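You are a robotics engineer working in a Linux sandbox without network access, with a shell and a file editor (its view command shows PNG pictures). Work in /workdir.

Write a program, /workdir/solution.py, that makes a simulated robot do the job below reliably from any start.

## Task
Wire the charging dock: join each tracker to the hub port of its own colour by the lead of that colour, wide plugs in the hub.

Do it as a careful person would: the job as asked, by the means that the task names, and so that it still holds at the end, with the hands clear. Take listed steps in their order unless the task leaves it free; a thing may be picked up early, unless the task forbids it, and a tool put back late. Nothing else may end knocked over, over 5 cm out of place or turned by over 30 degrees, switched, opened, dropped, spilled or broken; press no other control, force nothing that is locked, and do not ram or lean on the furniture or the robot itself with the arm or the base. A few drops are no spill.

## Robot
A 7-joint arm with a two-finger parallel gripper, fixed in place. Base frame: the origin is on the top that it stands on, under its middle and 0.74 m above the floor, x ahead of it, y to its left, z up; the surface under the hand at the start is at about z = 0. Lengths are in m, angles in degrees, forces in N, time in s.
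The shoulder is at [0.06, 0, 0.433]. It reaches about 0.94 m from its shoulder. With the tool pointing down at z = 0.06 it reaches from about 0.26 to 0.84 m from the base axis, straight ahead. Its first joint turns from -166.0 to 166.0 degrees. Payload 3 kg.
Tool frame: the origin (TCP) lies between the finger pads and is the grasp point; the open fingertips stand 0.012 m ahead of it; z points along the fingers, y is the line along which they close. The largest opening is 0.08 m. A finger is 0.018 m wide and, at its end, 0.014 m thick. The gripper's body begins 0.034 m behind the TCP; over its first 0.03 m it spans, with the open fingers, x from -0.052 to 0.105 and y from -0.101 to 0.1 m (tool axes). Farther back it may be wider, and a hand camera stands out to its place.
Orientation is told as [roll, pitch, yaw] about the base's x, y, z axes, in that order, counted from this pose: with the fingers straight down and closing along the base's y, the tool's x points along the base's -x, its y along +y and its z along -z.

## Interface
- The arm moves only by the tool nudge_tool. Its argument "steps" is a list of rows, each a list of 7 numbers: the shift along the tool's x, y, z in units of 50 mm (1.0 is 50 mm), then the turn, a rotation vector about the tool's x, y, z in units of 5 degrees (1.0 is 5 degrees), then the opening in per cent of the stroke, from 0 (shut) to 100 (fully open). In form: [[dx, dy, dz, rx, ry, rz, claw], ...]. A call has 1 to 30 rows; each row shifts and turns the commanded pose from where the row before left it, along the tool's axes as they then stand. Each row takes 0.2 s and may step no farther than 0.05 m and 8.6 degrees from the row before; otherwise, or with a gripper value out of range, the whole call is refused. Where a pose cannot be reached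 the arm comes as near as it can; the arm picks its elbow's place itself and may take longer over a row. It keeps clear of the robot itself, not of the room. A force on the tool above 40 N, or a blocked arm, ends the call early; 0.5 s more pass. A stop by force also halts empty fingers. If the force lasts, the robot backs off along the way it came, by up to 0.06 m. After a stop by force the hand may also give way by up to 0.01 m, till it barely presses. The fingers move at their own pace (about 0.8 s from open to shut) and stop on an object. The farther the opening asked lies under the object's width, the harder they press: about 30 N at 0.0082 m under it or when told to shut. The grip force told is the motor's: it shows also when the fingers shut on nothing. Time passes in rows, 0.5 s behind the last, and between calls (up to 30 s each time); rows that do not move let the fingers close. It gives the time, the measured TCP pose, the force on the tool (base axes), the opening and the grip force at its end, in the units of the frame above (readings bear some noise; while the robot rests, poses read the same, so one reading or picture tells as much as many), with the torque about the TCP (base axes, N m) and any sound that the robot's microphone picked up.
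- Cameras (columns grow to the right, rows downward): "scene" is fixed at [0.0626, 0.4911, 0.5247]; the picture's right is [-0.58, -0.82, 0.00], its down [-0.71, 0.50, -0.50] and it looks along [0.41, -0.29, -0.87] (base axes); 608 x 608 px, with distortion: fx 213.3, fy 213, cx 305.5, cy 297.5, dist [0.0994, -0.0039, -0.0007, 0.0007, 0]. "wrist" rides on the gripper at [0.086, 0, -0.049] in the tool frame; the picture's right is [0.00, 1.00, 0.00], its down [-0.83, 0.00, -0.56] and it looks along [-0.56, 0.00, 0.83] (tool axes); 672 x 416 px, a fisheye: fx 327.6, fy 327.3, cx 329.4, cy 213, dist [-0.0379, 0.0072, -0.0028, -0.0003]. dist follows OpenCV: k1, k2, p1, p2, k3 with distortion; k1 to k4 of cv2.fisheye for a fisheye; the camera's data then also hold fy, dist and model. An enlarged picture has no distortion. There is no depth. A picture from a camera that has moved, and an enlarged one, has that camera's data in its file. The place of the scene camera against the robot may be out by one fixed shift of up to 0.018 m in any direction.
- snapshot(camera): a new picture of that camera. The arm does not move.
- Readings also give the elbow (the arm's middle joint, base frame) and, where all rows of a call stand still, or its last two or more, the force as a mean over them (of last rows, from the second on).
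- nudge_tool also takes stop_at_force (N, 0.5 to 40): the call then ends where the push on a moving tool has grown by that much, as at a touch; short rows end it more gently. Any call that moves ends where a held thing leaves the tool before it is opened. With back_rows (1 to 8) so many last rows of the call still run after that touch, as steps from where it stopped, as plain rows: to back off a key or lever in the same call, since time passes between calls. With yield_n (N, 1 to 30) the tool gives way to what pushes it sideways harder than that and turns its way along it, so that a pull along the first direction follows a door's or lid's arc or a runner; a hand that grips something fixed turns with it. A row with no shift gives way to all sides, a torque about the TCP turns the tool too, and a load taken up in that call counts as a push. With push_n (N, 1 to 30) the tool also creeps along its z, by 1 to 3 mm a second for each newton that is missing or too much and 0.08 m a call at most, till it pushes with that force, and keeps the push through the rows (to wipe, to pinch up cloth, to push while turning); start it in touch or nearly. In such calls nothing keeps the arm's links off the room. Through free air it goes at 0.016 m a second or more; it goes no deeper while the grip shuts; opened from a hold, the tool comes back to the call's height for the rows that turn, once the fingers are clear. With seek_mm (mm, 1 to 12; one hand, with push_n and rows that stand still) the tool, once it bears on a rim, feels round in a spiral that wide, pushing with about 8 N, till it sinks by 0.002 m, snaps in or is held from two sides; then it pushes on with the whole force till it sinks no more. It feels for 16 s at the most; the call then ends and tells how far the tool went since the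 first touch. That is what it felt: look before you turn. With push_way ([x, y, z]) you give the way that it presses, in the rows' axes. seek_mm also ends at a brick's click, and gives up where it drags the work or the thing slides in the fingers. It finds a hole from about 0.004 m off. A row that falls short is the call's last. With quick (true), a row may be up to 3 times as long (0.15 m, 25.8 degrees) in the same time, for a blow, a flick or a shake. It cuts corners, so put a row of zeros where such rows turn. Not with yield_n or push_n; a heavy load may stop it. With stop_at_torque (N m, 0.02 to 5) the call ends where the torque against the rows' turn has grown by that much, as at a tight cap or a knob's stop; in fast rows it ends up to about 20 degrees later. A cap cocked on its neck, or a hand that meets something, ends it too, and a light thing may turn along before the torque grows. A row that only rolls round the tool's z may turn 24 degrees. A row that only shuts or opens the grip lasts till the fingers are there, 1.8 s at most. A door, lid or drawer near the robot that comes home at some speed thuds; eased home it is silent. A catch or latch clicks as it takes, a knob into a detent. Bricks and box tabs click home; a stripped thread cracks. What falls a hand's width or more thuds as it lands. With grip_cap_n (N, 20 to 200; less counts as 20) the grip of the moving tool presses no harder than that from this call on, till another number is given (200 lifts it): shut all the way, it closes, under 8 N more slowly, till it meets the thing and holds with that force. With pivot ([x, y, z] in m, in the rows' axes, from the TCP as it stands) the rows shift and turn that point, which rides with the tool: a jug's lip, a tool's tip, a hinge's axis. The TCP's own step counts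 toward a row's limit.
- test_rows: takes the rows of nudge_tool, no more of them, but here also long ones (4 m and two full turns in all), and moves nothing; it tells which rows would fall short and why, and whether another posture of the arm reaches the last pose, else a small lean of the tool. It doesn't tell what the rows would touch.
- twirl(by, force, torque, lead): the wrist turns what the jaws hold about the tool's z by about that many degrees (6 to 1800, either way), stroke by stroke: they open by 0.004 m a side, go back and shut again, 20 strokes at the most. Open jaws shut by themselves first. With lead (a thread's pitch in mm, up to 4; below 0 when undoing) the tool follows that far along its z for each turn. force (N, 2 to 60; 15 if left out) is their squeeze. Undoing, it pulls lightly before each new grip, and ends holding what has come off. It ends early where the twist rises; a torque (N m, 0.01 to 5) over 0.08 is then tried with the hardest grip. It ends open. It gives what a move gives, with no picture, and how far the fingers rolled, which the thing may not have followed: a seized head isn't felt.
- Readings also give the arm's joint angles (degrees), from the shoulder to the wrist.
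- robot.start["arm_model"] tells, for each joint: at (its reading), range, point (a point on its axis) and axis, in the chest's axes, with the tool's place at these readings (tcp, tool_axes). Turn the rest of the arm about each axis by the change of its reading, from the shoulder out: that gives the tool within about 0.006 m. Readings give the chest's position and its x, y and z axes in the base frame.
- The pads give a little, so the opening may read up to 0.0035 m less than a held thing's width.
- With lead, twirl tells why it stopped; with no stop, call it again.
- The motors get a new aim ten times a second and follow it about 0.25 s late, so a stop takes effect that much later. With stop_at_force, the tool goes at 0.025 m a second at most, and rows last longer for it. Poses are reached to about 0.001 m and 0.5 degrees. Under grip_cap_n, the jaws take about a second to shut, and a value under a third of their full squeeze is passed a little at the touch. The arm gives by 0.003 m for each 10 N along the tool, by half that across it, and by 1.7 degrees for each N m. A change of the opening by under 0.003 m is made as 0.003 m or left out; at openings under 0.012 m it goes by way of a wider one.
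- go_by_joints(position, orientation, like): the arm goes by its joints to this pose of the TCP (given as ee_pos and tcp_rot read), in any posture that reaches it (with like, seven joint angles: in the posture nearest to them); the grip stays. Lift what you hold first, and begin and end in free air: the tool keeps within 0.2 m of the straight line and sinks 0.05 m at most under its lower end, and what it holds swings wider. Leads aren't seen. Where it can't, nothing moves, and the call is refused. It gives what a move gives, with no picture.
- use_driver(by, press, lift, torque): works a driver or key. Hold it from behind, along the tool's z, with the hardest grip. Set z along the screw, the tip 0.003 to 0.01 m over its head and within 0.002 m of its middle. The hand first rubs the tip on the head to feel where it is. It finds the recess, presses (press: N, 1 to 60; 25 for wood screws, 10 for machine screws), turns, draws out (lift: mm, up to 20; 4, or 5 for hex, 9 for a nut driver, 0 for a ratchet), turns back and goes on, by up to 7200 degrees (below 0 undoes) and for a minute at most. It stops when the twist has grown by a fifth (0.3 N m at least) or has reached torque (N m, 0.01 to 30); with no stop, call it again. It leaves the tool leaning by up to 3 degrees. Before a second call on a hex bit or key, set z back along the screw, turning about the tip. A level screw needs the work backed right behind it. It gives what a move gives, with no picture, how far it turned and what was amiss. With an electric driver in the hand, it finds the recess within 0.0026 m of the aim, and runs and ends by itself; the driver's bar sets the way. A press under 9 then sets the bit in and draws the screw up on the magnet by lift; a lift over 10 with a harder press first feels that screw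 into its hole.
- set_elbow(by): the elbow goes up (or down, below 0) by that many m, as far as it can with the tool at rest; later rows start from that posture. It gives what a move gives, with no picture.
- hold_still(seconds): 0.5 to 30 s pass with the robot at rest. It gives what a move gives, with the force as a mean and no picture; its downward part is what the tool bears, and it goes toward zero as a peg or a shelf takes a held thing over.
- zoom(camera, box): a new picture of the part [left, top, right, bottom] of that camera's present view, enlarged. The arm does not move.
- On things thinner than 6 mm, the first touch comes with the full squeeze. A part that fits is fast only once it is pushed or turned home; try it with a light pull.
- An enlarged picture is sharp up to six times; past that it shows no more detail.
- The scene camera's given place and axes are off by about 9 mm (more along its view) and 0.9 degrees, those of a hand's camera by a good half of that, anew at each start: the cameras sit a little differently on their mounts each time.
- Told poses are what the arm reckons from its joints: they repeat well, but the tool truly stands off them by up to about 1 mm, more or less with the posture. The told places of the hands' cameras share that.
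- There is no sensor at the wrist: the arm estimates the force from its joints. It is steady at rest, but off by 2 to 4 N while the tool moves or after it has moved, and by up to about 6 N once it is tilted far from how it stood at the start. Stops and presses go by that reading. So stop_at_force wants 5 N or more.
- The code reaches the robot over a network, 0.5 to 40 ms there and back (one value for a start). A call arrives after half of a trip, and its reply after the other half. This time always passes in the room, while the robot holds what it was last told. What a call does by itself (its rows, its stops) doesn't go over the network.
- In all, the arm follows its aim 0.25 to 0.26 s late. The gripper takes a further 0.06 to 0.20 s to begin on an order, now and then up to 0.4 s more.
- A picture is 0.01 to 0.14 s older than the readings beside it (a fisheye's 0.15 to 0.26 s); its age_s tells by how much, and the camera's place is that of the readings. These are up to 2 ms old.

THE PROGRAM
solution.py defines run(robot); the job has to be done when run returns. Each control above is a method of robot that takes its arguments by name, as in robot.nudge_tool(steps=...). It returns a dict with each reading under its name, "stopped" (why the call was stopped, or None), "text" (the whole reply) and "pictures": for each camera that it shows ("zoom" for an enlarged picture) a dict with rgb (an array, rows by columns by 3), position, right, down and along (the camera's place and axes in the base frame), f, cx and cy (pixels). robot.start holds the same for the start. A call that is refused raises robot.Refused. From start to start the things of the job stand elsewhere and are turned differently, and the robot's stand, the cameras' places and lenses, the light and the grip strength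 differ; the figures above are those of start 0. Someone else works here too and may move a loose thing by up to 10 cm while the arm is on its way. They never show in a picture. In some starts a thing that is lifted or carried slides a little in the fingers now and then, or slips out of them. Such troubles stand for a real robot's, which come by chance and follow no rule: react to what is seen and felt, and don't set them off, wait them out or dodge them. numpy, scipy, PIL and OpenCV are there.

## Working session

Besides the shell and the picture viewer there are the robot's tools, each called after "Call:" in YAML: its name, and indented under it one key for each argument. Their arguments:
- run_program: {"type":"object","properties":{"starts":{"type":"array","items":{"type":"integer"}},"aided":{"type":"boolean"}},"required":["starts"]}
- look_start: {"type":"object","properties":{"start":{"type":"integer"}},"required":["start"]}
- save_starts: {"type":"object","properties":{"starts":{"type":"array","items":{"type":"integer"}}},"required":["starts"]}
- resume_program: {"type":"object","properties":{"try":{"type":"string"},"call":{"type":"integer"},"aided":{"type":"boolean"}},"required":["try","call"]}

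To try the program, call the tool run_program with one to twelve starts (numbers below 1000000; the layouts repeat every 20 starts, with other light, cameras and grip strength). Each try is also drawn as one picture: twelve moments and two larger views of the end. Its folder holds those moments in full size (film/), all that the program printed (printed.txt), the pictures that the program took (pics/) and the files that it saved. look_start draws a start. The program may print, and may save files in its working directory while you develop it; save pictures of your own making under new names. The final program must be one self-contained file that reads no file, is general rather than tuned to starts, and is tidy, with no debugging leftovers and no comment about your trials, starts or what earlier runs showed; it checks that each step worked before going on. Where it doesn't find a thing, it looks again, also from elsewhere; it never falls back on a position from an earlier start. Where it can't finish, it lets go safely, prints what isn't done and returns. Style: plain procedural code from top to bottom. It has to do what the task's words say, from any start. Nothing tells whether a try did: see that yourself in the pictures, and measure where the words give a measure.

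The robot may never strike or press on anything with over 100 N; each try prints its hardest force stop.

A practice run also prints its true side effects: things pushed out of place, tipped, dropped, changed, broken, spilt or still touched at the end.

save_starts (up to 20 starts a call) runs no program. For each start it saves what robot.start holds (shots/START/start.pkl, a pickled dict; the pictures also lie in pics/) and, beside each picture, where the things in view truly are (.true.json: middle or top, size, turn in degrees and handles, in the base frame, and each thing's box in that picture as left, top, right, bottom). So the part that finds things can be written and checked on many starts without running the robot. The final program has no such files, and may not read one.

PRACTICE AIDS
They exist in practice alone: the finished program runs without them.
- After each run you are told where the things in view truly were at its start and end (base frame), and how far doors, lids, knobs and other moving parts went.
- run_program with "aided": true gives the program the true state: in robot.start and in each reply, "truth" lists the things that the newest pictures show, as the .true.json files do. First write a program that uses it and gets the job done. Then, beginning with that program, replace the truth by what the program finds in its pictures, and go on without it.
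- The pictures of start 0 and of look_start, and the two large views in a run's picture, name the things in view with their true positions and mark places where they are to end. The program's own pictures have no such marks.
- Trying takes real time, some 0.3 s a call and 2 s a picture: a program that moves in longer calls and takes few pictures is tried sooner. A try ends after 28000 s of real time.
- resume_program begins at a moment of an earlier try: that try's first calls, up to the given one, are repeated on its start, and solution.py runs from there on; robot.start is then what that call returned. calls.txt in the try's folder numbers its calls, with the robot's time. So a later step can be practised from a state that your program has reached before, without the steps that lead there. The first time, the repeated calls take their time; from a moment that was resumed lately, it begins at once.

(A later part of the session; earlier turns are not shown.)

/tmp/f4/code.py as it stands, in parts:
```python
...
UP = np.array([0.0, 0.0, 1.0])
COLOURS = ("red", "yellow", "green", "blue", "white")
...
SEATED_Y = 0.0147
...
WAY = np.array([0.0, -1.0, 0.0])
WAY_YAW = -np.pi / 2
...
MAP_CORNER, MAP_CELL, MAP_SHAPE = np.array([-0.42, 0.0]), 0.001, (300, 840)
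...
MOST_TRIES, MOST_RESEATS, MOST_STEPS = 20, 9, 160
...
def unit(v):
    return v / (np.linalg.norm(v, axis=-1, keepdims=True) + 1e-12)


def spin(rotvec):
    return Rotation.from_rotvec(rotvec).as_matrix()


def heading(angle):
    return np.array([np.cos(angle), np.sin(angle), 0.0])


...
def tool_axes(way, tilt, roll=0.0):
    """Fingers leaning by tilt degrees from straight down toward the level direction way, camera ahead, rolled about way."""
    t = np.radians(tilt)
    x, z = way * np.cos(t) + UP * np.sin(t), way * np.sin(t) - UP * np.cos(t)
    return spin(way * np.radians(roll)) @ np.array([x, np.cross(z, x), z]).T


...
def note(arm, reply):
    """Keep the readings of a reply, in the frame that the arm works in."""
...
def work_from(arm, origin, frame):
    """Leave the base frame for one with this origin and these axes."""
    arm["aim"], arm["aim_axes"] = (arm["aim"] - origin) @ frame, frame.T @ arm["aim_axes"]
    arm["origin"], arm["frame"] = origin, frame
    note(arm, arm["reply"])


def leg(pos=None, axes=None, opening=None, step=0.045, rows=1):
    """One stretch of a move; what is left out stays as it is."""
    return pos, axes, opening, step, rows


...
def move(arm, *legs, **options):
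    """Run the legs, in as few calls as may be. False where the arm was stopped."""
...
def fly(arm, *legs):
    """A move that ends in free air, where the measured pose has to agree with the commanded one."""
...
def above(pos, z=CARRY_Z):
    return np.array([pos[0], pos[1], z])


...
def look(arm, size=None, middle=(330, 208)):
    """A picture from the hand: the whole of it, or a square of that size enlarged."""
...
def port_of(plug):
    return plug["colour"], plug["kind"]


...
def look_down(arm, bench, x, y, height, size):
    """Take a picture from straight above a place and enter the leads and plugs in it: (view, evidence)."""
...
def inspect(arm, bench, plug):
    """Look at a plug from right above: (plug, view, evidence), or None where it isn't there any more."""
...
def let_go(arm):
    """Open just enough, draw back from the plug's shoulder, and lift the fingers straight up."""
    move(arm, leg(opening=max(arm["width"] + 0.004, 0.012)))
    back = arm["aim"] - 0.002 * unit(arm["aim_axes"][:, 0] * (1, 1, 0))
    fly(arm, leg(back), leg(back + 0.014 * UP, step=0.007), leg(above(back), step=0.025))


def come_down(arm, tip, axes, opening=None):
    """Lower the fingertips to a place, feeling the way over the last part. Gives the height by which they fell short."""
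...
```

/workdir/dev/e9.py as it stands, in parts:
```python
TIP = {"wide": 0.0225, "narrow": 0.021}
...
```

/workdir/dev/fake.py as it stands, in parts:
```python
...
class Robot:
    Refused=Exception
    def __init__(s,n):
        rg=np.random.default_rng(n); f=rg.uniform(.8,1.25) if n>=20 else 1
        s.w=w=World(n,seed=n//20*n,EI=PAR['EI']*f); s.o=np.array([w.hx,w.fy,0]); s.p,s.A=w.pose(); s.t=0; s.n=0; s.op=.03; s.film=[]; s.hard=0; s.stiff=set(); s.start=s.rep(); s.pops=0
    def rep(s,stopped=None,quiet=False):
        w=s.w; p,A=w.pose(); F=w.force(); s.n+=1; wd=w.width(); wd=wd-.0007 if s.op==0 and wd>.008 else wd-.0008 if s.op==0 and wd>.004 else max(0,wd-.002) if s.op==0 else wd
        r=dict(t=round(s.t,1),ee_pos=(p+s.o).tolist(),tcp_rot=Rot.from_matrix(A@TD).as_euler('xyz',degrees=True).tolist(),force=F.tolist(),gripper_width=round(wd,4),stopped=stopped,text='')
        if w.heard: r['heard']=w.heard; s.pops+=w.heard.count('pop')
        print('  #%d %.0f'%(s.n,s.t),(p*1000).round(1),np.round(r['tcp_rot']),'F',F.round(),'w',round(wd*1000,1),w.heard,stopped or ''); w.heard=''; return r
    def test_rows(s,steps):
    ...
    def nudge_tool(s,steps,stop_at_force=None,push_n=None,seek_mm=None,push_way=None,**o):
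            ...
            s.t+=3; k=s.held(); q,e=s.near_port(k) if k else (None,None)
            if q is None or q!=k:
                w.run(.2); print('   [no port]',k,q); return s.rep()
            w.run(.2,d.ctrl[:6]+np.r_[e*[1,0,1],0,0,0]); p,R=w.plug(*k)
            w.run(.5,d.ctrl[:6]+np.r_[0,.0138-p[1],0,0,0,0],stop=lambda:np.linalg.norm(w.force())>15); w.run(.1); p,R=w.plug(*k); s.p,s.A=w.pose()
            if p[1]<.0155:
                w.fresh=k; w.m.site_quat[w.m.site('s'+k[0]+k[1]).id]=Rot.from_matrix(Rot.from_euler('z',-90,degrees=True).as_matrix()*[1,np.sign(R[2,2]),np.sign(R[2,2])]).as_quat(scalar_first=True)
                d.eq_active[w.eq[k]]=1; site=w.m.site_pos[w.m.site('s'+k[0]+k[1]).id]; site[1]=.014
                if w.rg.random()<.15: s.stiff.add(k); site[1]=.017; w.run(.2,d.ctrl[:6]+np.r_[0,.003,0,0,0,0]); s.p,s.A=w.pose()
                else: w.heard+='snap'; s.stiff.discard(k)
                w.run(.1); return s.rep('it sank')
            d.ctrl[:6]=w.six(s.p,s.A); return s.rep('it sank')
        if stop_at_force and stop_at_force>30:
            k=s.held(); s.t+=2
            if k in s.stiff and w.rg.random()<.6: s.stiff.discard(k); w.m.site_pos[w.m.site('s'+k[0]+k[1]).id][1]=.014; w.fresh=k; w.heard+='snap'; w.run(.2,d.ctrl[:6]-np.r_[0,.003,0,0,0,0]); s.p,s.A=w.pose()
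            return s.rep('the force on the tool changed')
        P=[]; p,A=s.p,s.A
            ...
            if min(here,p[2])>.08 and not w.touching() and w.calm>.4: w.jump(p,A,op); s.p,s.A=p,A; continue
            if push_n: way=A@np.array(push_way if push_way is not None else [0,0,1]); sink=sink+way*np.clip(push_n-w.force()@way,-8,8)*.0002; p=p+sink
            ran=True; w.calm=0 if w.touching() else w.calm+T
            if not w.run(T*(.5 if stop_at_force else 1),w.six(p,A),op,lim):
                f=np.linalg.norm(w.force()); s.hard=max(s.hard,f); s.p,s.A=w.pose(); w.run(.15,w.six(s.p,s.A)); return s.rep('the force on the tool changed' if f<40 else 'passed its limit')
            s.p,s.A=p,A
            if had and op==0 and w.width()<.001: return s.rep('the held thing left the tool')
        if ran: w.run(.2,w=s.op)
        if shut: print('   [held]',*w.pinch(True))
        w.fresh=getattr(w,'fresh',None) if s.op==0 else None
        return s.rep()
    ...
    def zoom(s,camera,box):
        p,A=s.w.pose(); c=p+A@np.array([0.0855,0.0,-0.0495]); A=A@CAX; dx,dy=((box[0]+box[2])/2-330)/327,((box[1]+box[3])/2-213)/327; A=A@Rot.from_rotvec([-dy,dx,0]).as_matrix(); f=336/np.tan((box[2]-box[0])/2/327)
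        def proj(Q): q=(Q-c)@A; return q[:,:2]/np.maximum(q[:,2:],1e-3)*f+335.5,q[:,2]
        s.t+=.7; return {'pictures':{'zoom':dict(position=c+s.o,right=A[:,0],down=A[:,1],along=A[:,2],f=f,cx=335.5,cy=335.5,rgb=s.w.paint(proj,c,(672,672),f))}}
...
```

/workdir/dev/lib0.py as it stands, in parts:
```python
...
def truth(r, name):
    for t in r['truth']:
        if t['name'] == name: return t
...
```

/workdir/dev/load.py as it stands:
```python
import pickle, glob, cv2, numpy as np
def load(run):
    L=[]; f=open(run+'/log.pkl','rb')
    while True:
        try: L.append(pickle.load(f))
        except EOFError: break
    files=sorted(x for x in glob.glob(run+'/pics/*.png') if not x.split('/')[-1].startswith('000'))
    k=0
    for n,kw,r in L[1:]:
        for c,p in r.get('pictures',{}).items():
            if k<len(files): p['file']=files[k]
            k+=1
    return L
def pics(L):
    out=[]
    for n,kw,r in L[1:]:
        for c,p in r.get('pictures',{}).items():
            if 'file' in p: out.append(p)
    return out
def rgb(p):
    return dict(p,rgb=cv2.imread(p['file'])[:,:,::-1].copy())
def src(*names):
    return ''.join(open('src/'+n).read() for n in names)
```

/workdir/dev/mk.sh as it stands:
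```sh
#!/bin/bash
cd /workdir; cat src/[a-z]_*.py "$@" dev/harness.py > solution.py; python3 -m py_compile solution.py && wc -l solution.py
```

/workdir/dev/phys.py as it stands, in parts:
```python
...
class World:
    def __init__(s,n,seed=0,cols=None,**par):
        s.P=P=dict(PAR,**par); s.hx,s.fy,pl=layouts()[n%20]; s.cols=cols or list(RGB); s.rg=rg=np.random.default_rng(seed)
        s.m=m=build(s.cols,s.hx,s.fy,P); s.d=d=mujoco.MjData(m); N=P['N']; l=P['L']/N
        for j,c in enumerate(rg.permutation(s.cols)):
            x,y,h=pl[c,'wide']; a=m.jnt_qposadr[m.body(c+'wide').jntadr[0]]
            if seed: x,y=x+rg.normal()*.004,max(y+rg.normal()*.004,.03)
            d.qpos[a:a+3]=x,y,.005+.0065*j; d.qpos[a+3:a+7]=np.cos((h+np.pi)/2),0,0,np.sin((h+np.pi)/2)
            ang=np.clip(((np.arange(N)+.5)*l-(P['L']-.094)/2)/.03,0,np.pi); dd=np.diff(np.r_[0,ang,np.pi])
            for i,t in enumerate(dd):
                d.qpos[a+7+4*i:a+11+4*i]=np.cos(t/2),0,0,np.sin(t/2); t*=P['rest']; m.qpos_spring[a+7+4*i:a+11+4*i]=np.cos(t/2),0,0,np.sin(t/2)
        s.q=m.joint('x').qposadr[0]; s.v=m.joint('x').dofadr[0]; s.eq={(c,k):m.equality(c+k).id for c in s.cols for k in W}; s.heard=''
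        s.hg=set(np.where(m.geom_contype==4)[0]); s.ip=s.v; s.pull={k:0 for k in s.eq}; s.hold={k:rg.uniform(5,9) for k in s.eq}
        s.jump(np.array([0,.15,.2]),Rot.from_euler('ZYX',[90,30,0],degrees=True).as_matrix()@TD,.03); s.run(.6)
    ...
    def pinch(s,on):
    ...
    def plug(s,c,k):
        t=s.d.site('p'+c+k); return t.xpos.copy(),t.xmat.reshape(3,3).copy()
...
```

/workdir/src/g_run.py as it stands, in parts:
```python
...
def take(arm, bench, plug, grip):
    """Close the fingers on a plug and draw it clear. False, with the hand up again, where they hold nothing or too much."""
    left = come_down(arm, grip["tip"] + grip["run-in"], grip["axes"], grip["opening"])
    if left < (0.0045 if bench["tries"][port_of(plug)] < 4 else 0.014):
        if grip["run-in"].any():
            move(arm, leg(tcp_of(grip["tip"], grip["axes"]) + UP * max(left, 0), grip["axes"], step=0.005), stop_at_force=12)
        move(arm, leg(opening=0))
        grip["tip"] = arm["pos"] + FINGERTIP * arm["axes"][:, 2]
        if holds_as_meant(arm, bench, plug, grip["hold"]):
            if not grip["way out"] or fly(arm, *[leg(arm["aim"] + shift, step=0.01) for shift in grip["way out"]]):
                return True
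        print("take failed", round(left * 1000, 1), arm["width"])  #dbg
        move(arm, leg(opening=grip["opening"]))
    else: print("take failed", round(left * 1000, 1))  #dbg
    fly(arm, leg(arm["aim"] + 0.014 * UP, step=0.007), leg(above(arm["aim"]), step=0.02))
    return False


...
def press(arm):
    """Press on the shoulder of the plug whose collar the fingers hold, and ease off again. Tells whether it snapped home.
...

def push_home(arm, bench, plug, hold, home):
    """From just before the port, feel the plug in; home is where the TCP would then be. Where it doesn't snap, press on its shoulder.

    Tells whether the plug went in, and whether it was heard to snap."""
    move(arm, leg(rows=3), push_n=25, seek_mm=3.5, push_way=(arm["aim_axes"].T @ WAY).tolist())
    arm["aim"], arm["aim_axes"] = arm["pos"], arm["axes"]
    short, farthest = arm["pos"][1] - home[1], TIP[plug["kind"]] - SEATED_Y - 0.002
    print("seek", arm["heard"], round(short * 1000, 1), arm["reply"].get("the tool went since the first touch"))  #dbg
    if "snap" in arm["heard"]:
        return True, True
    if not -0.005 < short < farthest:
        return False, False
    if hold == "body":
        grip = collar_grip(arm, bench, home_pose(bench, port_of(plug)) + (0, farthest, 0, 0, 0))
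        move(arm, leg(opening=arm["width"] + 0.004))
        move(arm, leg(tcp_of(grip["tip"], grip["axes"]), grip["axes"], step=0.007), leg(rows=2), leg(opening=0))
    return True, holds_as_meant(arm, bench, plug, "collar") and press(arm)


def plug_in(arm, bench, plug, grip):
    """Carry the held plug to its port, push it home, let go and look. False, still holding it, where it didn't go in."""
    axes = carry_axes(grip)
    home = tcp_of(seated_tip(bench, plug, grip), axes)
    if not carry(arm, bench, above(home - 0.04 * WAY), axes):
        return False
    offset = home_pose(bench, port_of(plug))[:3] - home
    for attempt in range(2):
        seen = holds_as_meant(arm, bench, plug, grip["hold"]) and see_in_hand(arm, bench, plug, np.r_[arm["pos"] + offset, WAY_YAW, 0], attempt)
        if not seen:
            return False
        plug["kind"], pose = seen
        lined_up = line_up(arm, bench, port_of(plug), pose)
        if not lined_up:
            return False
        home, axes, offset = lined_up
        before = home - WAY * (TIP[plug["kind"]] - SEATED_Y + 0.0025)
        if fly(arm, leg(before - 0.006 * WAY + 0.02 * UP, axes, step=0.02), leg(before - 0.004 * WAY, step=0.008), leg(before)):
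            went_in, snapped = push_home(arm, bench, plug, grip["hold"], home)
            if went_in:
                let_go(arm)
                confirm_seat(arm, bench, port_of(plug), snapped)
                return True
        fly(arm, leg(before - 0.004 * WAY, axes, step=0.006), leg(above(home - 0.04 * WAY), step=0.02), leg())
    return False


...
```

View /tmp/m.png

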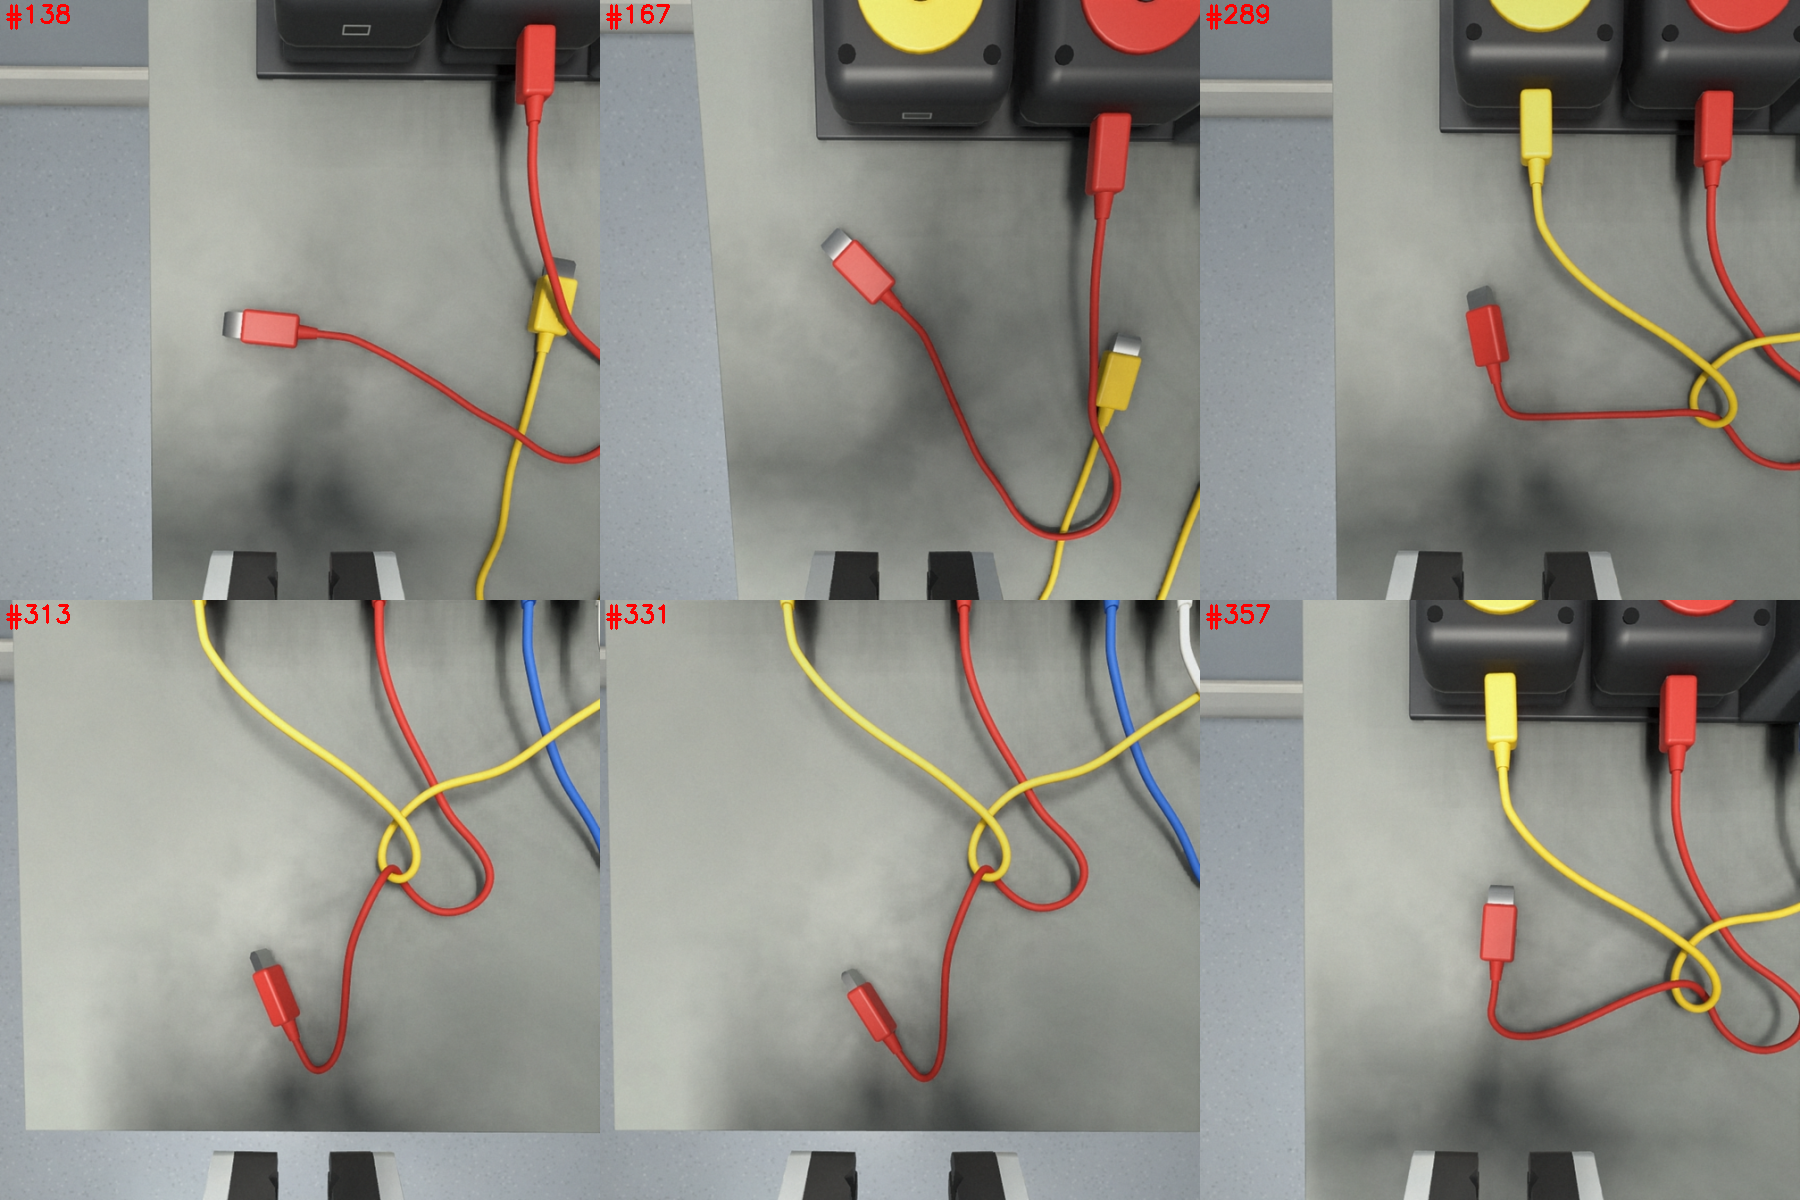

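```bash
cd /workdir; cp -r src dev/src_015
python3 - <<'E'
import re
p='src/g_run.py'; s=open(p).read()
s=s.replace('''            if not grip["way out"] or fly(arm, *[leg(arm["aim"] + shift, step=0.01) for shift in grip["way out"]]):
                return True''','''            if move(arm, *[leg(arm["aim"] + shift, step=0.005) for shift in grip["way out"]], stop_at_force=10):
                return True''')
s=s.replace('''grip["axes"], step=0.005), stop_at_force=12)''','''grip["axes"], step=0.005), stop_at_force=10)''')
s=s.replace('''def push_home(arm, bench, plug, hold, home):
    """From just before the port, feel the plug in; home is where the TCP would then be. Where it doesn't snap, press on its shoulder.

    Tells whether the plug went in, and whether it was heard to snap."""
    move(arm, leg(rows=3), push_n=25, seek_mm=3.5, push_way=(arm["aim_axes"].T @ WAY).tolist())
    arm["aim"], arm["aim_axes"] = arm["pos"], arm["axes"]
    short, farthest = arm["pos"][1] - home[1], TIP[plug["kind"]] - SEATED_Y - 0.002
''','''def push_home(arm, bench, plug, hold, home, felt_before):
    """From just before the port, feel the plug in; home is where the TCP would then be. Where it doesn't snap, press on its shoulder.

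    Held by its collar, a plug may be too limp to feel a stiff port with, so the second time it is pressed straight in.
    Tells whether the plug went in, and whether it was heard to snap."""
    farthest = TIP[plug["kind"]] - SEATED_Y - 0.002
    if hold == "collar" and felt_before:
        move(arm, leg(home + (0, farthest, 0), step=0.003))
        snapped = press(arm)
        return snapped or arm["pos"][1] < home[1] + farthest - 0.002, snapped
    move(arm, leg(rows=3), push_n=25, seek_mm=3.5, push_way=(arm["aim_axes"].T @ WAY).tolist())
    arm["aim"], arm["aim_axes"] = arm["pos"], arm["axes"]
    short = arm["pos"][1] - home[1]
''')
s=s.replace('push_home(arm, bench, plug, grip["hold"], home)','push_home(arm, bench, plug, grip["hold"], home, attempt)')
open(p,'w').write(s)
p='dev/fake.py'; s=open(p).read()
s=s.replace("if w.rg.random()<.15:","if w.rg.random()<float(os.environ.get('STIFF',0)):")
s=s.replace("wd-.0008 if s.op==0 and wd>.004 else max(0,wd-.002) if s.op==0 else wd","wd-.0008 if s.op==0 and wd>.004 else max(wd-.002,.0015*s.has) if s.op==0 else wd")
s=s.replace("if shut: print('   [held]',*w.pinch(True))","if shut: h=w.pinch(True); s.has=bool(h); print('   [held]',*h)")
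s=s.replace("    Refused=Exception\n","    Refused=Exception; has=False\n")
open(p,'w').write(s)
p='dev/phys.py'; s=open(p).read()
s=s.replace("rg.uniform(5,9)","rg.uniform(9,16)")
open(p,'w').write(s)
E
cat > dev/ord.sh <<'E'
#!/bin/bash
# ord.sh NAME "order" starts...
cd /workdir; n=$1; o=$2; shift 2
if [ -n "$o" ]; then export SET="$SET
ORDER='$o'.split(); next_plug=lambda bench: min((p for p in bench['plugs'] if bench['tries'][port_of(p)]<MOST_TRIES), key=lambda p: ORDER.index(p['colour'][0]+p['kind'][0])+10*(bench['tries'][port_of(p)]//4), default=None)"; fi
LIMIT=${LIMIT:-420} python3 dev/fake.py /tmp/$n "$@" > /tmp/$n.log 2>&1
E
chmod +x dev/ord.sh
mkdir -p /tmp/bg; cp -r dev src /tmp/bg/ ; sed -i 's#cd /workdir#cd /tmp/bg#' /tmp/bg/dev/ord.sh
S=$(seq 0 19)
nohup sh -c "/tmp/bg/dev/ord.sh o1 'gn gw yn yw bw bn ww wn rn rw' $(echo $S); /tmp/bg/dev/ord.sh o5 'yn gn gw yw bw bn ww wn rn rw' $(echo $S); /tmp/bg/dev/ord.sh o0 '' $(echo $S)" >/dev/null 2>&1 &
sleep 240; cat /tmp/o1.log; cat dev/e9.py | head -40; cat runs/015_start44/calls.txt | sed -n 218,226p | cut -c1-200
```

```text
0 OK   ops 10 pops 0 t 240 hard 0 cpu 199


TIP = {"wide": 0.0225, "narrow": 0.021}
WIDTH = {"wide": 0.016, "narrow": 0.012}
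SHELL = {"wide": 0.010, "narrow": 0.007}
TILT = 25
ORDER = [("blue","narrow"),("blue","wide"),("white","narrow"),("white","wide"),("green","wide"),("green","narrow"),
         ("red","narrow"),("red","wide"),("yellow","wide"),("yellow","narrow")]


def survey(arm, dock):
    for x in (0.15, -0.15):
        camera_to(arm, dock_points(dock["pose"], [x, 0.10, 0.26]), dock["way"], 30)
        look(arm, 416)


def tr(arm, colour, kind):
    t = arm["robot"].truth[f"{kind} {colour} plug"]
    return np.array(t["centre"]), heading(np.radians(t["yaw"] + 90)), t["tilt"], t["foot_top_z"]


def do_plug(arm, dock, colour, kind):
    print("=====", colour, kind)
    way, along = dock["way"], dock["along"]
    c, d, _, _ = tr(arm, colour, kind)
    camera_to(arm, c * [1, 1, 0] + UP * 0.18, d, 30)
    look(arm, 300, (330, 170))
    c, d, tilt, foot = tr(arm, colour, kind); print(c, d, tilt, foot)
    axes = tool_axes(d, TILT)
    p = c - d * 0.003; p[2] = 0.0163
    fly(arm, leg(p + UP * 0.05, axes, WIDTH[kind] + 0.012), leg(p + UP * 0.012, step=0.02))
    move(arm, leg(p, step=0.004), stop_at_force=7)
    move(arm, leg(opening=0))
    z0 = arm["pos"][2]
    port = dock_points(dock["pose"], [dock["ports"][colour, kind], 0, PORT_Z])
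    reach = TIP[kind] + 0.003
    front = port - way * reach + UP * (z0 - 0.0045)
    axes = tool_axes(way, TILT)
    fly(arm, leg(p + UP * 0.06, step=0.02), leg(front - way * 0.05 + UP * 0.035, axes, step=0.03), leg(rows=2))
    look(arm, 200, (330, 290)); print(tr(arm, colour, kind))
218 392.1 s nudge_tool
219 394.4 s nudge_tool
220 395.8 s nudge_tool
221 397.5 s nudge_tool
222 399.5 s nudge_tool
223 399.5 s zoom
224 402.1 s test_rows
225 404.6 s nudge_tool
226 406.9 s nudge_tool
```

```bash
cd /workdir; sed -n '/def measure_dock/,$p' src/c_dock.py; grep calibration runs/015_start44/trace.txt runs/015_start50/trace.txt; head -3 runs/015_start44/calls.txt; cat /tmp/o1.log; python3 - <<'E'
import sys; sys.path.insert(0,'dev')
from load import *
L=load('runs/015_start44'); r=L[222][2]
print(r.keys()); print([t for t in r['truth'] if 'wide green' in t['name']]); print([t['name'] for t in r['truth']])
E
```

```text
def measure_dock(arm, hub):
    """Calibrate the hand's camera on the hub, take up the dock's frame and give each port's x. None where that fails."""
    yaw, order, middle = hub["yaw"], hub["order"], hub["middle"]
    views, marks = [], []
    for turn, slant, aside in ((-0.7, 30, 0), (0, -15, 0), (0.7, 35, 0), (0, 45, -0.06), (0, 45, 0.06)):
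        way = heading(yaw - np.pi / 2 + turn)
        back = UP * np.cos(np.radians(slant)) - way * np.sin(np.radians(slant))
        camera_to(arm, middle + heading(yaw) * aside + 0.19 * back, way, max(14, slant + 16))
        view = look(arm, 400 if aside else 340, (330, 150))
        seen = find_hub(view)
        if seen and seen["order"] == order:
            middle = seen["middle"]
            local = np.array([[x * HUB_PITCH, np.mean(TOP_LABEL_Y), HUB_TOP] for x in (-2, 0, 2)])
            pose = np.r_[middle - dock_points(np.r_[0, 0, 0, seen["yaw"]], local[1]), seen["yaw"]]
            views.append(view)
            marks.append((np.repeat(local, 2, 0), np.repeat(project(view, dock_points(pose, local)), 2, 0),
                          np.tile(np.eye(2), (3, 1))))
    if len(views) < 4:
        return None
    outlines = hub_outlines()
    mount, pose, error = fit_mount(views, marks, np.zeros(7), pose)
    for reach, chosen in ((10, outlines[::3]), (7, outlines[::3]), (5, outlines[::3]), (3, outlines), (2, outlines)):
        marks = [outline_marks(mounted(view, mount), pose, chosen, reach) for view in views]
        mount, pose, error = fit_mount(views, marks, mount, pose)
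    print("calibration", np.round(mount * 1000, 2), np.round(pose * 1000, 2), round(error, 2), [len(m[0]) for m in marks])  #dbg
    way = heading(pose[3] - np.pi / 2)
    for x in (0.2, -0.2):
        camera_to(arm, dock_points(pose, [x, 0.12, 0.185]), way, 58)
        views.append(look(arm, 360, (330, 150)))
    places = [side * (FIRST_TRACKER + k * TRACKER_PITCH) for side in (-1, 1) for k in range(3)]
    scores = [rim_offset(mounted(views[-2 if x > 0 else -1], mount), pose, x, "narrow")[0] for x in places]
    print("rims", np.round(scores, 2))  #dbg
    places = [places[i] for i in np.argsort(scores)[-5:]]
    outlines += [(rim_corners(x, "narrow"), True, False) for x in places]
    for reach in (4, 3, 2):
        marks = [outline_marks(mounted(view, mount), pose, outlines, reach) for view in views]
        mount, pose, error = fit_mount(views, marks, mount, pose)
    print("calibration", np.round(mount * 1000, 2), np.round(pose * 1000, 2), round(error, 2), [len(m[0]) for m in marks])  #dbg
    if error > 0.8 or sorted(scores)[-5] < 0.4:
        return None
    likeness = np.array([disc_colours(mounted(views[-2 if x > 0 else -1], mount), pose, x) for x in places])
    trackers, colours = linear_sum_assignment(-likeness)
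    print("discs", places, likeness.round(2).tolist())  #dbg
    if likeness[trackers, colours].min() < -0.1:
        return None
    ports = {(colour, "wide"): (k - 2) * HUB_PITCH for k, colour in enumerate(order)}
    ports.update({(COLOURS[colour], "narrow"): places[tracker] for tracker, colour in zip(trackers, colours)})
    arm["mount"] = mount
    work_from(arm, pose[:3], spin(UP * pose[3]))
    return ports
runs/015_start44/trace.txt:calibration [ 2.94 -4.79  4.49  4.57 11.21 12.55  3.06] [376.   271.89   0.68  -4.86] 0.3 [60, 42, 51, 180, 180]
runs/015_start44/trace.txt:calibration [ 3.8  -4.22  4.14  6.03  7.5   8.66  5.54] [376.12 272.18   0.55   0.29] 0.34 [60, 30, 42, 204, 204, 45, 36]
runs/015_start50/trace.txt:calibration [-0.15 -5.5  -8.31 -2.87 -0.63 -7.12  5.7 ] [374.54 271.57   0.52   4.59] 0.27 [60, 60, 71, 180, 180]
runs/015_start50/trace.txt:calibration [-0.68 -5.41 -9.57 -2.37  1.08 -4.97 13.06] [374.65 271.62   0.43   1.57] 0.36 [60, 60, 70, 204, 216, 52, 52]
1 2.8 s nudge_tool
2 2.8 s zoom
3 5.0 s nudge_tool
0 OK   ops 10 pops 0 t 240 hard 0 cpu 199
1 OK   ops 12 pops 0 t 248 hard 11 cpu 240
dict_keys(['stopped', 'text', 't', 'ee_pos', 'tcp_rot', 'force', 'wrist_torque', 'gripper_width', 'grasp_force', 'joint angles', 'elbow', "joints allow a turn about the tool's z of", 'chest position', 'chest axes', 'truth', 'pictures'])
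[{'name': 'wide green plug', 'centre': [0.272, 0.448, 0.009], 'size': [0.016, 0.009, 0.045], 'yaw': -127.0, 'tilt': 90, 'foot_top_z': [0.0, 0.018]}]
['red lead', 'wide red plug', 'narrow red plug', 'yellow lead', 'wide yellow plug', 'narrow yellow plug', 'green lead', 'wide green plug', 'narrow green plug', 'blue lead', 'wide blue plug', 'narrow blue plug', 'white lead', 'wide white plug', 'narrow white plug', 'cooler']
```

```bash
cd /workdir; cat > dev/x0.py <<'E'

PORTS={('green','wide'):-0.058,('red','wide'):-0.029,('yellow','wide'):0,('white','wide'):0.029,('blue','wide'):0.058,('green','narrow'):-0.262,('white','narrow'):-0.19,('blue','narrow'):-0.118,('red','narrow'):0.118,('yellow','narrow'):0.19}
CAL={44:([3.8,-4.22,4.14,6.03,7.5,8.66,5.54],[376.12,272.18,0.55,0.29]),50:([-0.68,-5.41,-9.57,-2.37,1.08,-4.97,13.06],[374.65,271.62,0.43,1.57])}
def setup(robot,n,loose):
    m,p=(np.array(a)/1000 for a in CAL[n])
    arm={"robot":robot,"mount":m,"opening":robot.start["gripper_width"],"origin":np.zeros(3),"frame":np.eye(3),"popped":False}
    note(arm,robot.start); work_from(arm,p[:3],spin(UP*p[3])); ports=PORTS
    bench={"ports":ports,"seated":set(ports)-set(loose),"proud":set(),"limits":dict.fromkeys(ports,0.018),"plugs":[],"tries":dict.fromkeys(ports,0),
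             "reseated":dict.fromkeys(ports,0),"missed":{port:[] for port in ports},"map":{c:np.zeros(MAP_SHAPE,np.float32) for c in COLOURS},"curl":1}
    return arm,bench
def true(arm,port,label=''):
    t=arm["robot"].truth[f"{port[1]} {port[0]} plug"]; c=(np.array(t['centre'])-arm['origin'])@arm['frame']
    print(label,'true',(c*1000).round(),t['yaw'],t['tilt'],t['foot_top_z'],'tcp',(arm['pos']*1000).round(1),'w',arm['width'],arm['reply']['force']); return c,t['foot_top_z'][1]
def see(arm,bench,port):
    c,top=true(arm,port); plug={"colour":port[0],"kind":port[1],"pose":np.r_[c,WAY_YAW,0]}
    plug,view,evidence=inspect(arm,bench,plug)
    print("=====",round(plug["score"],2),(plug["pose"][:2]*1000).round(1),round((np.degrees(plug["pose"][3])+270)%360-180),plug["on edge"],round(plug["wideness"],2))
    return plug,view,evidence,top
def roll_over(arm,plug,port,sign):
    way=heading(plug["pose"][3]); side=np.cross(UP,way)*sign; axes=tool_axes(way,2)
    c,_=true(arm,port)
    come_down(arm,above(c-0.002*way-0.007*side,0.005),axes,0.0); true(arm,port,'down')
    move(arm,leg(arm['aim']+0.014*side,step=0.001),push_n=6); arm['aim']=arm['pos']; true(arm,port,'half')
    move(arm,leg(arm['aim']+0.014*side,step=0.001),push_n=6); arm['aim']=arm['pos']; true(arm,port,'rolled')
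    look(arm,260,(330,290))
    fly(arm,leg(arm['aim']+0.02*UP,step=0.004),leg(above(arm['aim']))); true(arm,port,'lifted')
E
cat > dev/x1.py <<'E'
def run(robot):
    port=('green','wide'); arm,bench=setup(robot,44,[port,('red','wide'),('red','narrow')])
    for sign in (1,-1):
        plug,view,evidence,top=see(arm,bench,port)
        if top<0.012: return
        roll_over(arm,plug,port,sign)
    see(arm,bench,port)
E
dev/mk.sh dev/x0.py dev/x1.py
```

```text
1471 solution.py
```

Call:
resume_program:
  try: "015_start44"
  call: 222
  aided: true

```text
start 44: the program ran to its end; ended at 435 s after 18 calls; force stops 0; side effects: none; picture: runs/016_start44/film.png
truly, at the start (base frame, m): red lead middle [0.579, 0.437, 0.002]; wide red plug middle [0.579, 0.333, 0.005], turned 163.0 degrees; narrow red plug middle [0.522, 0.352, 0.005], turned 163.0 degrees; yellow lead middle [0.419, 0.416, 0.004]; wide yellow plug middle [0.467, 0.322, 0.005], turned -168.0 degrees; narrow yellow plug middle [0.408, 0.316, 0.005], turned -172.0 degrees; green lead middle [0.355, 0.471, 0.004]; wide green plug middle [0.347, 0.373, 0.005], turned 155.0 degrees; narrow green plug middle [0.292, 0.385, 0.005], turned 160.0 degrees; blue lead middle [0.236, 0.417, 0.002]; wide blue plug middle [0.274, 0.32, 0.005], turned -176.0 degrees; narrow blue plug middle [0.214, 0.317, 0.005], turned -176.0 degrees; white lead middle [0.136, 0.4, 0.002]; wide white plug middle [0.132, 0.296, 0.005], turned 161.0 degrees; narrow white plug middle [0.076, 0.317, 0.005], turned 161.0 degrees; cooler middle [-0.059, 0.443, 0.053], turned -180.0 degrees
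truly, at the end (base frame, m): red lead middle [0.579, 0.437, 0.002]; wide red plug middle [0.579, 0.333, 0.005], turned 163.0 degrees; narrow red plug middle [0.522, 0.352, 0.005], turned 163.0 degrees; yellow lead middle [0.451, 0.348, 0.018]; wide yellow plug middle [0.375, 0.285, 0.034], turned 179.0 degrees; narrow yellow plug middle [0.561, 0.287, 0.034], turned -168.0 degrees; green lead middle [0.202, 0.392, 0.03]; wide green plug middle [0.273, 0.443, 0.009], turned -117.0 degrees; narrow green plug middle [0.115, 0.287, 0.034], turned 174.0 degrees; blue lead middle [0.346, 0.374, 0.018]; wide blue plug middle [0.433, 0.285, 0.034], turned -179.0 degrees; narrow blue plug middle [0.258, 0.286, 0.034], turned 177.0 degrees; white lead middle [0.294, 0.369, 0.031]; wide white plug middle [0.403, 0.285, 0.034], turned -178.0 degrees; narrow white plug middle [0.186, 0.286, 0.034], turned 177.0 degrees; cooler middle [-0.059, 0.443, 0.053], turned -180.0 degrees
real s 130 cpu 4.7
```

```bash
cd /workdir; cat runs/016_start44/trace.txt | cut -c1-200; cat /tmp/o1.log; ls runs/016_start44/pics
```

```text
 true [-104.  176.    8.] -127.0 90 [0.0, 0.018] tcp [-123.9  236.7  122.2] w 0.0125 [0.4, 0.2, 1.2]
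  #1 400.4 [0.2716, 0.508, 0.1232] [0.2, 31.7, 90.3] F [-0.7, 0.8, 0.7] w 0.0125 0.1 [56, 46, 16, 98, -23, 70, -6]  
  #2 zoom {'camera': 'wrist', 'box': [165, 5, 495, 335]}
===== 0.74 [-102.5  176.4] 54 False 0.13
 true [-104.  176.    8.] -127.0 90 [0.0, 0.018] tcp [-104.5  235.9  122.6] w 0.0125 [-0.7, 0.8, 0.7]
  #3 403.9 [0.2658, 0.4442, 0.0577] [-0.1, 1.7, 143.8] F [-1.3, -0.4, 2.1] w 0.0 22.2 [42, 41, 17, 129, -49, 17, -42]  
  #4 406.1 [0.2666, 0.4443, 0.0306] [-0.1, 1.7, 143.8] F [-1.0, -0.1, 2.8] w 0.0 22.1 [44, 45, 14, 126, -51, 15, -40]  stopped in row 9: the force on the tool changed by as much as was asked; the comm
down true [-103.  176.    8.] -126.0 90 [0.0, 0.018] tcp [-109.5  172.2   30. ] w 0.0 [-1.0, -0.1, 2.8]
  #5 409.4 [0.2753, 0.4548, 0.0219] [-0.1, 1.7, 143.8] F [-1.4, -1.3, 1.6] w 0.0 21.6 [44, 47, 14, 123, -51, 16, -41]  
half true [-102.  176.    4.] -124.0 90 [0.0, 0.01] tcp [-100.8  182.6   21.4] w 0.0 [-1.4, -1.3, 1.6]
  #6 412.8 [0.2829, 0.4655, 0.0215] [0.0, 1.6, 143.8] F [-2.6, -4.4, 4.8] w 0.0 21.9 [43, 49, 15, 121, -49, 18, -43]  
rolled true [-95. 186.   3.] -124.0 90 [0.0, 0.009] tcp [-93.2 193.3  21. ] w 0.0 [-2.6, -4.4, 4.8]
  #7 zoom {'camera': 'wrist', 'box': [200, 156, 460, 416]}
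  #8 414.8 [0.2827, 0.4655, 0.0888] [-0.1, 1.7, 143.7] F [1.0, -0.7, 0.2] w 0.0 21.8 [37, 39, 22, 127, -44, 22, -47]  
lifted true [-97. 181.   8.] -118.0 90 [0.0, 0.018] tcp [-93.4 193.3  88.3] w 0.0 [1.0, -0.7, 0.2]
 true [-97. 181.   8.] -118.0 90 [0.0, 0.018] tcp [-93.4 193.3  88.3] w 0.0 [1.0, -0.7, 0.2]
  #9 417.1 [0.2781, 0.5096, 0.1227] [-0.2, 32.3, 90.1] F [-0.4, -0.4, 0.5] w 0.0 22.0 [56, 47, 16, 96, -23, 71, -6]  
  #10 zoom {'camera': 'wrist', 'box': [165, 5, 495, 335]}
===== 0.72 [-96. 182.] 62 False 0.09
 true [-97. 181.   8.] -118.0 90 [0.0, 0.018] tcp [-98.  237.4 122.2] w 0.0 [-0.4, -0.4, 0.5]
  #11 420.9 [0.2801, 0.4604, 0.0568] [0.1, 2.0, 152.5] F [-0.3, -1.0, 1.5] w 0.0 21.7 [39, 43, 20, 125, -50, 20, -51]  
  #12 423.0 [0.2809, 0.4613, 0.0307] [0.0, 2.0, 152.5] F [-0.1, 0.1, 4.7] w 0.0 22.2 [41, 47, 17, 122, -52, 18, -49]  stopped in row 8: the force on the tool changed by as much as was asked; the comma
down true [-98. 181.   8.] -116.0 91 [0.0, 0.019] tcp [-95.2 189.1  30.2] w 0.0 [-0.1, 0.1, 4.7]
  #13 426.5 [0.2749, 0.4487, 0.0284] [-0.1, 1.9, 152.5] F [-0.5, -0.3, 6.7] w 0.0 22.1 [42, 46, 15, 124, -54, 16, -48]  
half true [-99. 176.   7.] 107.0 90 [0.0, 0.016] tcp [-101.2  176.5   27.9] w 0.0 [-0.5, -0.3, 6.7]
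  #14 430.0 [0.2686, 0.4376, 0.0285] [-0.2, 1.9, 152.4] F [0.9, 2.7, 6.0] w 0.0 21.8 [43, 45, 14, 127, -55, 14, -46]  
rolled true [-105.  165.    7.] 63.0 90 [0.0, 0.016] tcp [-107.5  165.5   28. ] w 0.0 [0.9, 2.7, 6.0]
  #15 zoom {'camera': 'wrist', 'box': [200, 156, 460, 416]}
  #16 432.0 [0.2674, 0.4367, 0.0885] [0.0, 2.0, 152.5] F [0.1, 0.2, -0.5] w 0.0 22.0 [36, 36, 22, 133, -49, 19, -51]  
lifted true [-103.  171.    8.] -117.0 90 [0.0, 0.018] tcp [-108.7  164.6   88. ] w 0.0 [0.1, 0.2, -0.5]
 true [-103.  171.    8.] -117.0 90 [0.0, 0.018] tcp [-108.7  164.6   88. ] w 0.0 [0.1, 0.2, -0.5]
  #17 434.6 [0.272, 0.5081, 0.1222] [-0.1, 32.2, 89.8] F [-0.2, -0.1, 0.3] w 0.0 22.0 [56, 46, 16, 97, -23, 71, -5]  
  #18 zoom {'camera': 'wrist', 'box': [165, 5, 495, 335]}
===== 0.74 [-101.3  171.4] 64 False 0.13
0 OK   ops 10 pops 0 t 240 hard 0 cpu 199
1 OK   ops 12 pops 0 t 248 hard 11 cpu 240
2 OK   ops 14 pops 0 t 291 hard 0 cpu 245
3 OK   ops 20 pops 0 t 357 hard 18 cpu 365
4 OK   ops 16 pops 1 t 331 hard 21 cpu 307
5 OK   ops 20 pops 2 t 396 hard 28 cpu 354
6 OK   ops 18 pops 1 t 392 hard 14 cpu 279
7 OK   ops 14 pops 0 t 287 hard 13 cpu 339
8 FAIL bn  ops 23 pops 0 t 423 hard 19 cpu 483
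9 OK   ops 20 pops 1 t 398 hard 12 cpu 302
10 OK   ops 14 pops 0 t 313 hard 0 cpu 286
11 OK   ops 11 pops 0 t 269 hard 0 cpu 233
263_zoom.json
263_zoom.png
269_zoom.json
269_zoom.png
272_zoom.json
272_zoom.png
277_zoom.json
277_zoom.png
281_zoom.json
281_zoom.png
```

```bash
cd /workdir; cat > dev/x2.py <<'E'
def grab(arm,plug,port,place=0.0,tilt=7):
    way=heading(plug["pose"][3]); axes=tool_axes(way,tilt)
    come_down(arm,above(plug["pose"][:3]+place*way,0.001),axes,0.024); move(arm,leg(opening=0)); true(arm,port,'held')
def run(robot):
    port=('green','wide'); arm,bench=setup(robot,44,[port,('red','wide'),('red','narrow')])
    plug,view,evidence,top=see(arm,bench,port)
    grab(arm,plug,port)
    root=np.array([-0.262,0.06,0.0]); way=unit(np.array([0.08,0.2,0])-root); axes=tool_axes(way,7)
    fly(arm,leg(above(arm['aim'],0.04),step=0.02),leg(above(root+0.22*way,0.04),axes,step=0.02)); true(arm,port,'out')
    move(arm,leg(above(root+0.37*way,0.04),step=0.004),stop_at_force=6); true(arm,port,'taut')
    print(arm['reply']['stopped'])
    fly(arm,leg(arm['aim']-0.01*way))
    come_down(arm,above(arm['aim'],0.001),axes); true(arm,port,'down')
    let_go(arm); true(arm,port,'free')
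    see(arm,bench,port)
    look_down(arm,bench,-0.12,0.12,0.27,400)
E
dev/mk.sh dev/x0.py dev/x2.py
```

```text
1480 solution.py
```

Call:
resume_program:
  try: "015_start44"
  call: 222
  aided: true

```text
start 44: the program ran to its end; ended at 432 s after 17 calls; force stops 0; side effects: none; picture: runs/017_start44/film.png
truly, at the start (base frame, m): red lead middle [0.579, 0.437, 0.002]; wide red plug middle [0.579, 0.333, 0.005], turned 163.0 degrees; narrow red plug middle [0.522, 0.352, 0.005], turned 163.0 degrees; yellow lead middle [0.419, 0.416, 0.004]; wide yellow plug middle [0.467, 0.322, 0.005], turned -168.0 degrees; narrow yellow plug middle [0.408, 0.316, 0.005], turned -172.0 degrees; green lead middle [0.355, 0.471, 0.004]; wide green plug middle [0.347, 0.373, 0.005], turned 155.0 degrees; narrow green plug middle [0.292, 0.385, 0.005], turned 160.0 degrees; blue lead middle [0.236, 0.417, 0.002]; wide blue plug middle [0.274, 0.32, 0.005], turned -176.0 degrees; narrow blue plug middle [0.214, 0.317, 0.005], turned -176.0 degrees; white lead middle [0.136, 0.4, 0.002]; wide white plug middle [0.132, 0.296, 0.005], turned 161.0 degrees; narrow white plug middle [0.076, 0.317, 0.005], turned 161.0 degrees; cooler middle [-0.059, 0.443, 0.053], turned -180.0 degrees
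truly, at the end (base frame, m): red lead middle [0.579, 0.437, 0.002]; wide red plug middle [0.579, 0.333, 0.005], turned 163.0 degrees; narrow red plug middle [0.522, 0.352, 0.005], turned 163.0 degrees; yellow lead middle [0.451, 0.348, 0.018]; wide yellow plug middle [0.375, 0.285, 0.034], turned 179.0 degrees; narrow yellow plug middle [0.561, 0.287, 0.034], turned -168.0 degrees; green lead middle [0.252, 0.391, 0.02]; wide green plug middle [0.414, 0.458, 0.005], turned -85.0 degrees; narrow green plug middle [0.118, 0.287, 0.034], turned 165.0 degrees; blue lead middle [0.345, 0.374, 0.018]; wide blue plug middle [0.433, 0.285, 0.034], turned -179.0 degrees; narrow blue plug middle [0.258, 0.286, 0.034], turned 177.0 degrees; white lead middle [0.295, 0.369, 0.03]; wide white plug middle [0.403, 0.285, 0.034], turned -178.0 degrees; narrow white plug middle [0.186, 0.286, 0.034], turned 177.0 degrees; cooler middle [-0.059, 0.443, 0.053], turned -180.0 degrees
real s 190 cpu 4.6
```

```bash
cd /workdir; cat runs/017_start44/trace.txt | cut -c1-200; python3 - <<'E'
import glob,cv2,numpy as np
F=sorted(glob.glob('runs/017_start44/pics/*zoom.png')); cv2.imwrite('/tmp/m.png',np.hstack([cv2.resize(cv2.imread(f),(600,600)) for f in F[-3:]]))
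E
```

```text
 true [-104.  176.    8.] -127.0 90 [0.0, 0.018] tcp [-123.9  236.7  122.2] w 0.0125 [0.4, 0.2, 1.2]
  #1 400.4 [0.2716, 0.508, 0.1232] [0.2, 31.7, 90.3] F [-0.7, 0.8, 0.7] w 0.0125 0.1 [56, 46, 16, 98, -23, 70, -6]  
  #2 zoom {'camera': 'wrist', 'box': [165, 5, 495, 335]}
===== 0.74 [-102.5  176.4] 54 False 0.14
  #3 404.1 [0.2723, 0.4502, 0.0581] [-0.2, 7.2, 143.6] F [-0.7, -2.7, 1.5] w 0.0246 0.1 [45, 41, 15, 126, -52, 22, -37]  
  #4 406.4 [0.2725, 0.4498, 0.0134] [-0.2, 7.2, 143.6] F [-0.7, -1.3, 1.1] w 0.0246 0.0 [49, 48, 11, 122, -56, 19, -34]  
  #5 407.5 [0.2726, 0.4499, 0.0136] [-0.2, 7.2, 143.6] F [0.7, -2.1, 1.3] w 0.0086 30.6 [49, 48, 11, 122, -56, 19, -34]  
held true [-102.  178.    8.] 121.0 86 [-0.001, 0.019] tcp [-103.5  177.8   13. ] w 0.0086 [0.7, -2.1, 1.3]
  #6 410.1 [0.3181, 0.415, 0.0404] [-0.1, 7.1, -157.9] F [-0.2, -0.2, 0.7] w 0.0086 30.9 [35, 44, 14, 126, -74, 13, -84]  
out true [-56. 144.  35.] -175.0 86 [0.026, 0.045] tcp [-58.  142.8  39.8] w 0.0086 [-0.2, -0.2, 0.7]
  #7 416.6 [0.4266, 0.46, 0.0395] [-0.1, 7.0, -157.4] F [-3.2, -2.4, 1.4] w 0.0086 30.7 [26, 53, 22, 110, -59, 22, -108]  
  #8 417.9 [0.4315, 0.4626, 0.0383] [-0.1, 7.0, -157.4] F [-2.3, -4.0, 0.2] w 0.0086 31.2 [25, 54, 22, 109, -59, 23, -109]  stopped in row 4: the force on the tool changed by as much as was asked; the
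taut true [ 57. 191.  33.] -170.0 86 [0.024, 0.044] tcp [ 55.4 190.4  37.8] w 0.0086 [-2.3, -4.0, 0.2]
stopped in row 4: the force on the tool changed by as much as was asked; the commanded pose now lies on the row's line, as far along as the tool got
  #9 418.7 [0.4235, 0.4594, 0.0393] [-0.1, 7.1, -157.4] F [0.2, -1.0, 2.0] w 0.0086 31.1 [26, 53, 22, 111, -60, 22, -108]  
  #10 420.4 [0.4219, 0.4583, 0.0576] [0.2, 6.8, -157.9] F [0.1, -1.1, 0.4] w 0.0082 31.2 [25, 50, 23, 112, -58, 24, -108]  
  #11 422.7 [0.4219, 0.4586, 0.0136] [0.2, 6.9, -157.9] F [-1.2, -2.1, 2.7] w 0.0082 31.5 [28, 56, 20, 108, -61, 21, -106]  
down true [ 47. 187.   7.] -155.0 89 [0.0, 0.017] tcp [ 45.8 186.4  13. ] w 0.0082 [-1.2, -2.1, 2.7]
  #12 424.0 [0.422, 0.4586, 0.0136] [0.2, 6.9, -157.9] F [-1.0, -2.0, 2.8] w 0.0125 0.3 [28, 56, 20, 108, -61, 21, -106]  
  #13 425.7 [0.4193, 0.4577, 0.0909] [0.2, 6.9, -157.8] F [-0.7, -0.4, 1.3] w 0.0125 0.0 [22, 45, 26, 116, -56, 25, -110]  
free true [ 38. 186.   4.] -85.0 90 [0.0, 0.009] tcp [ 43.2 185.5  90.4] w 0.0125 [-0.7, -0.4, 1.3]
 true [ 38. 186.   4.] -85.0 90 [0.0, 0.009] tcp [ 43.2 185.5  90.4] w 0.0125 [-0.7, -0.4, 1.3]
  #14 429.3 [0.4147, 0.508, 0.1226] [-0.1, 31.9, 89.7] F [-1.4, -0.2, 2.4] w 0.0125 0.1 [51, 55, 11, 80, -25, 76, -17]  
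  #15 zoom {'camera': 'wrist', 'box': [165, 5, 495, 335]}
===== 0.98 [ 38.6 186.2] 95 False 0.34
  #16 432.3 [0.2561, 0.4473, 0.1896] [0.0, 25.6, 90.2] F [0.5, 0.7, 0.7] w 0.0125 0.1 [50, 26, 19, 120, -20, 61, -7]  
  #17 zoom {'camera': 'wrist', 'box': [130, 0, 530, 400]}
```

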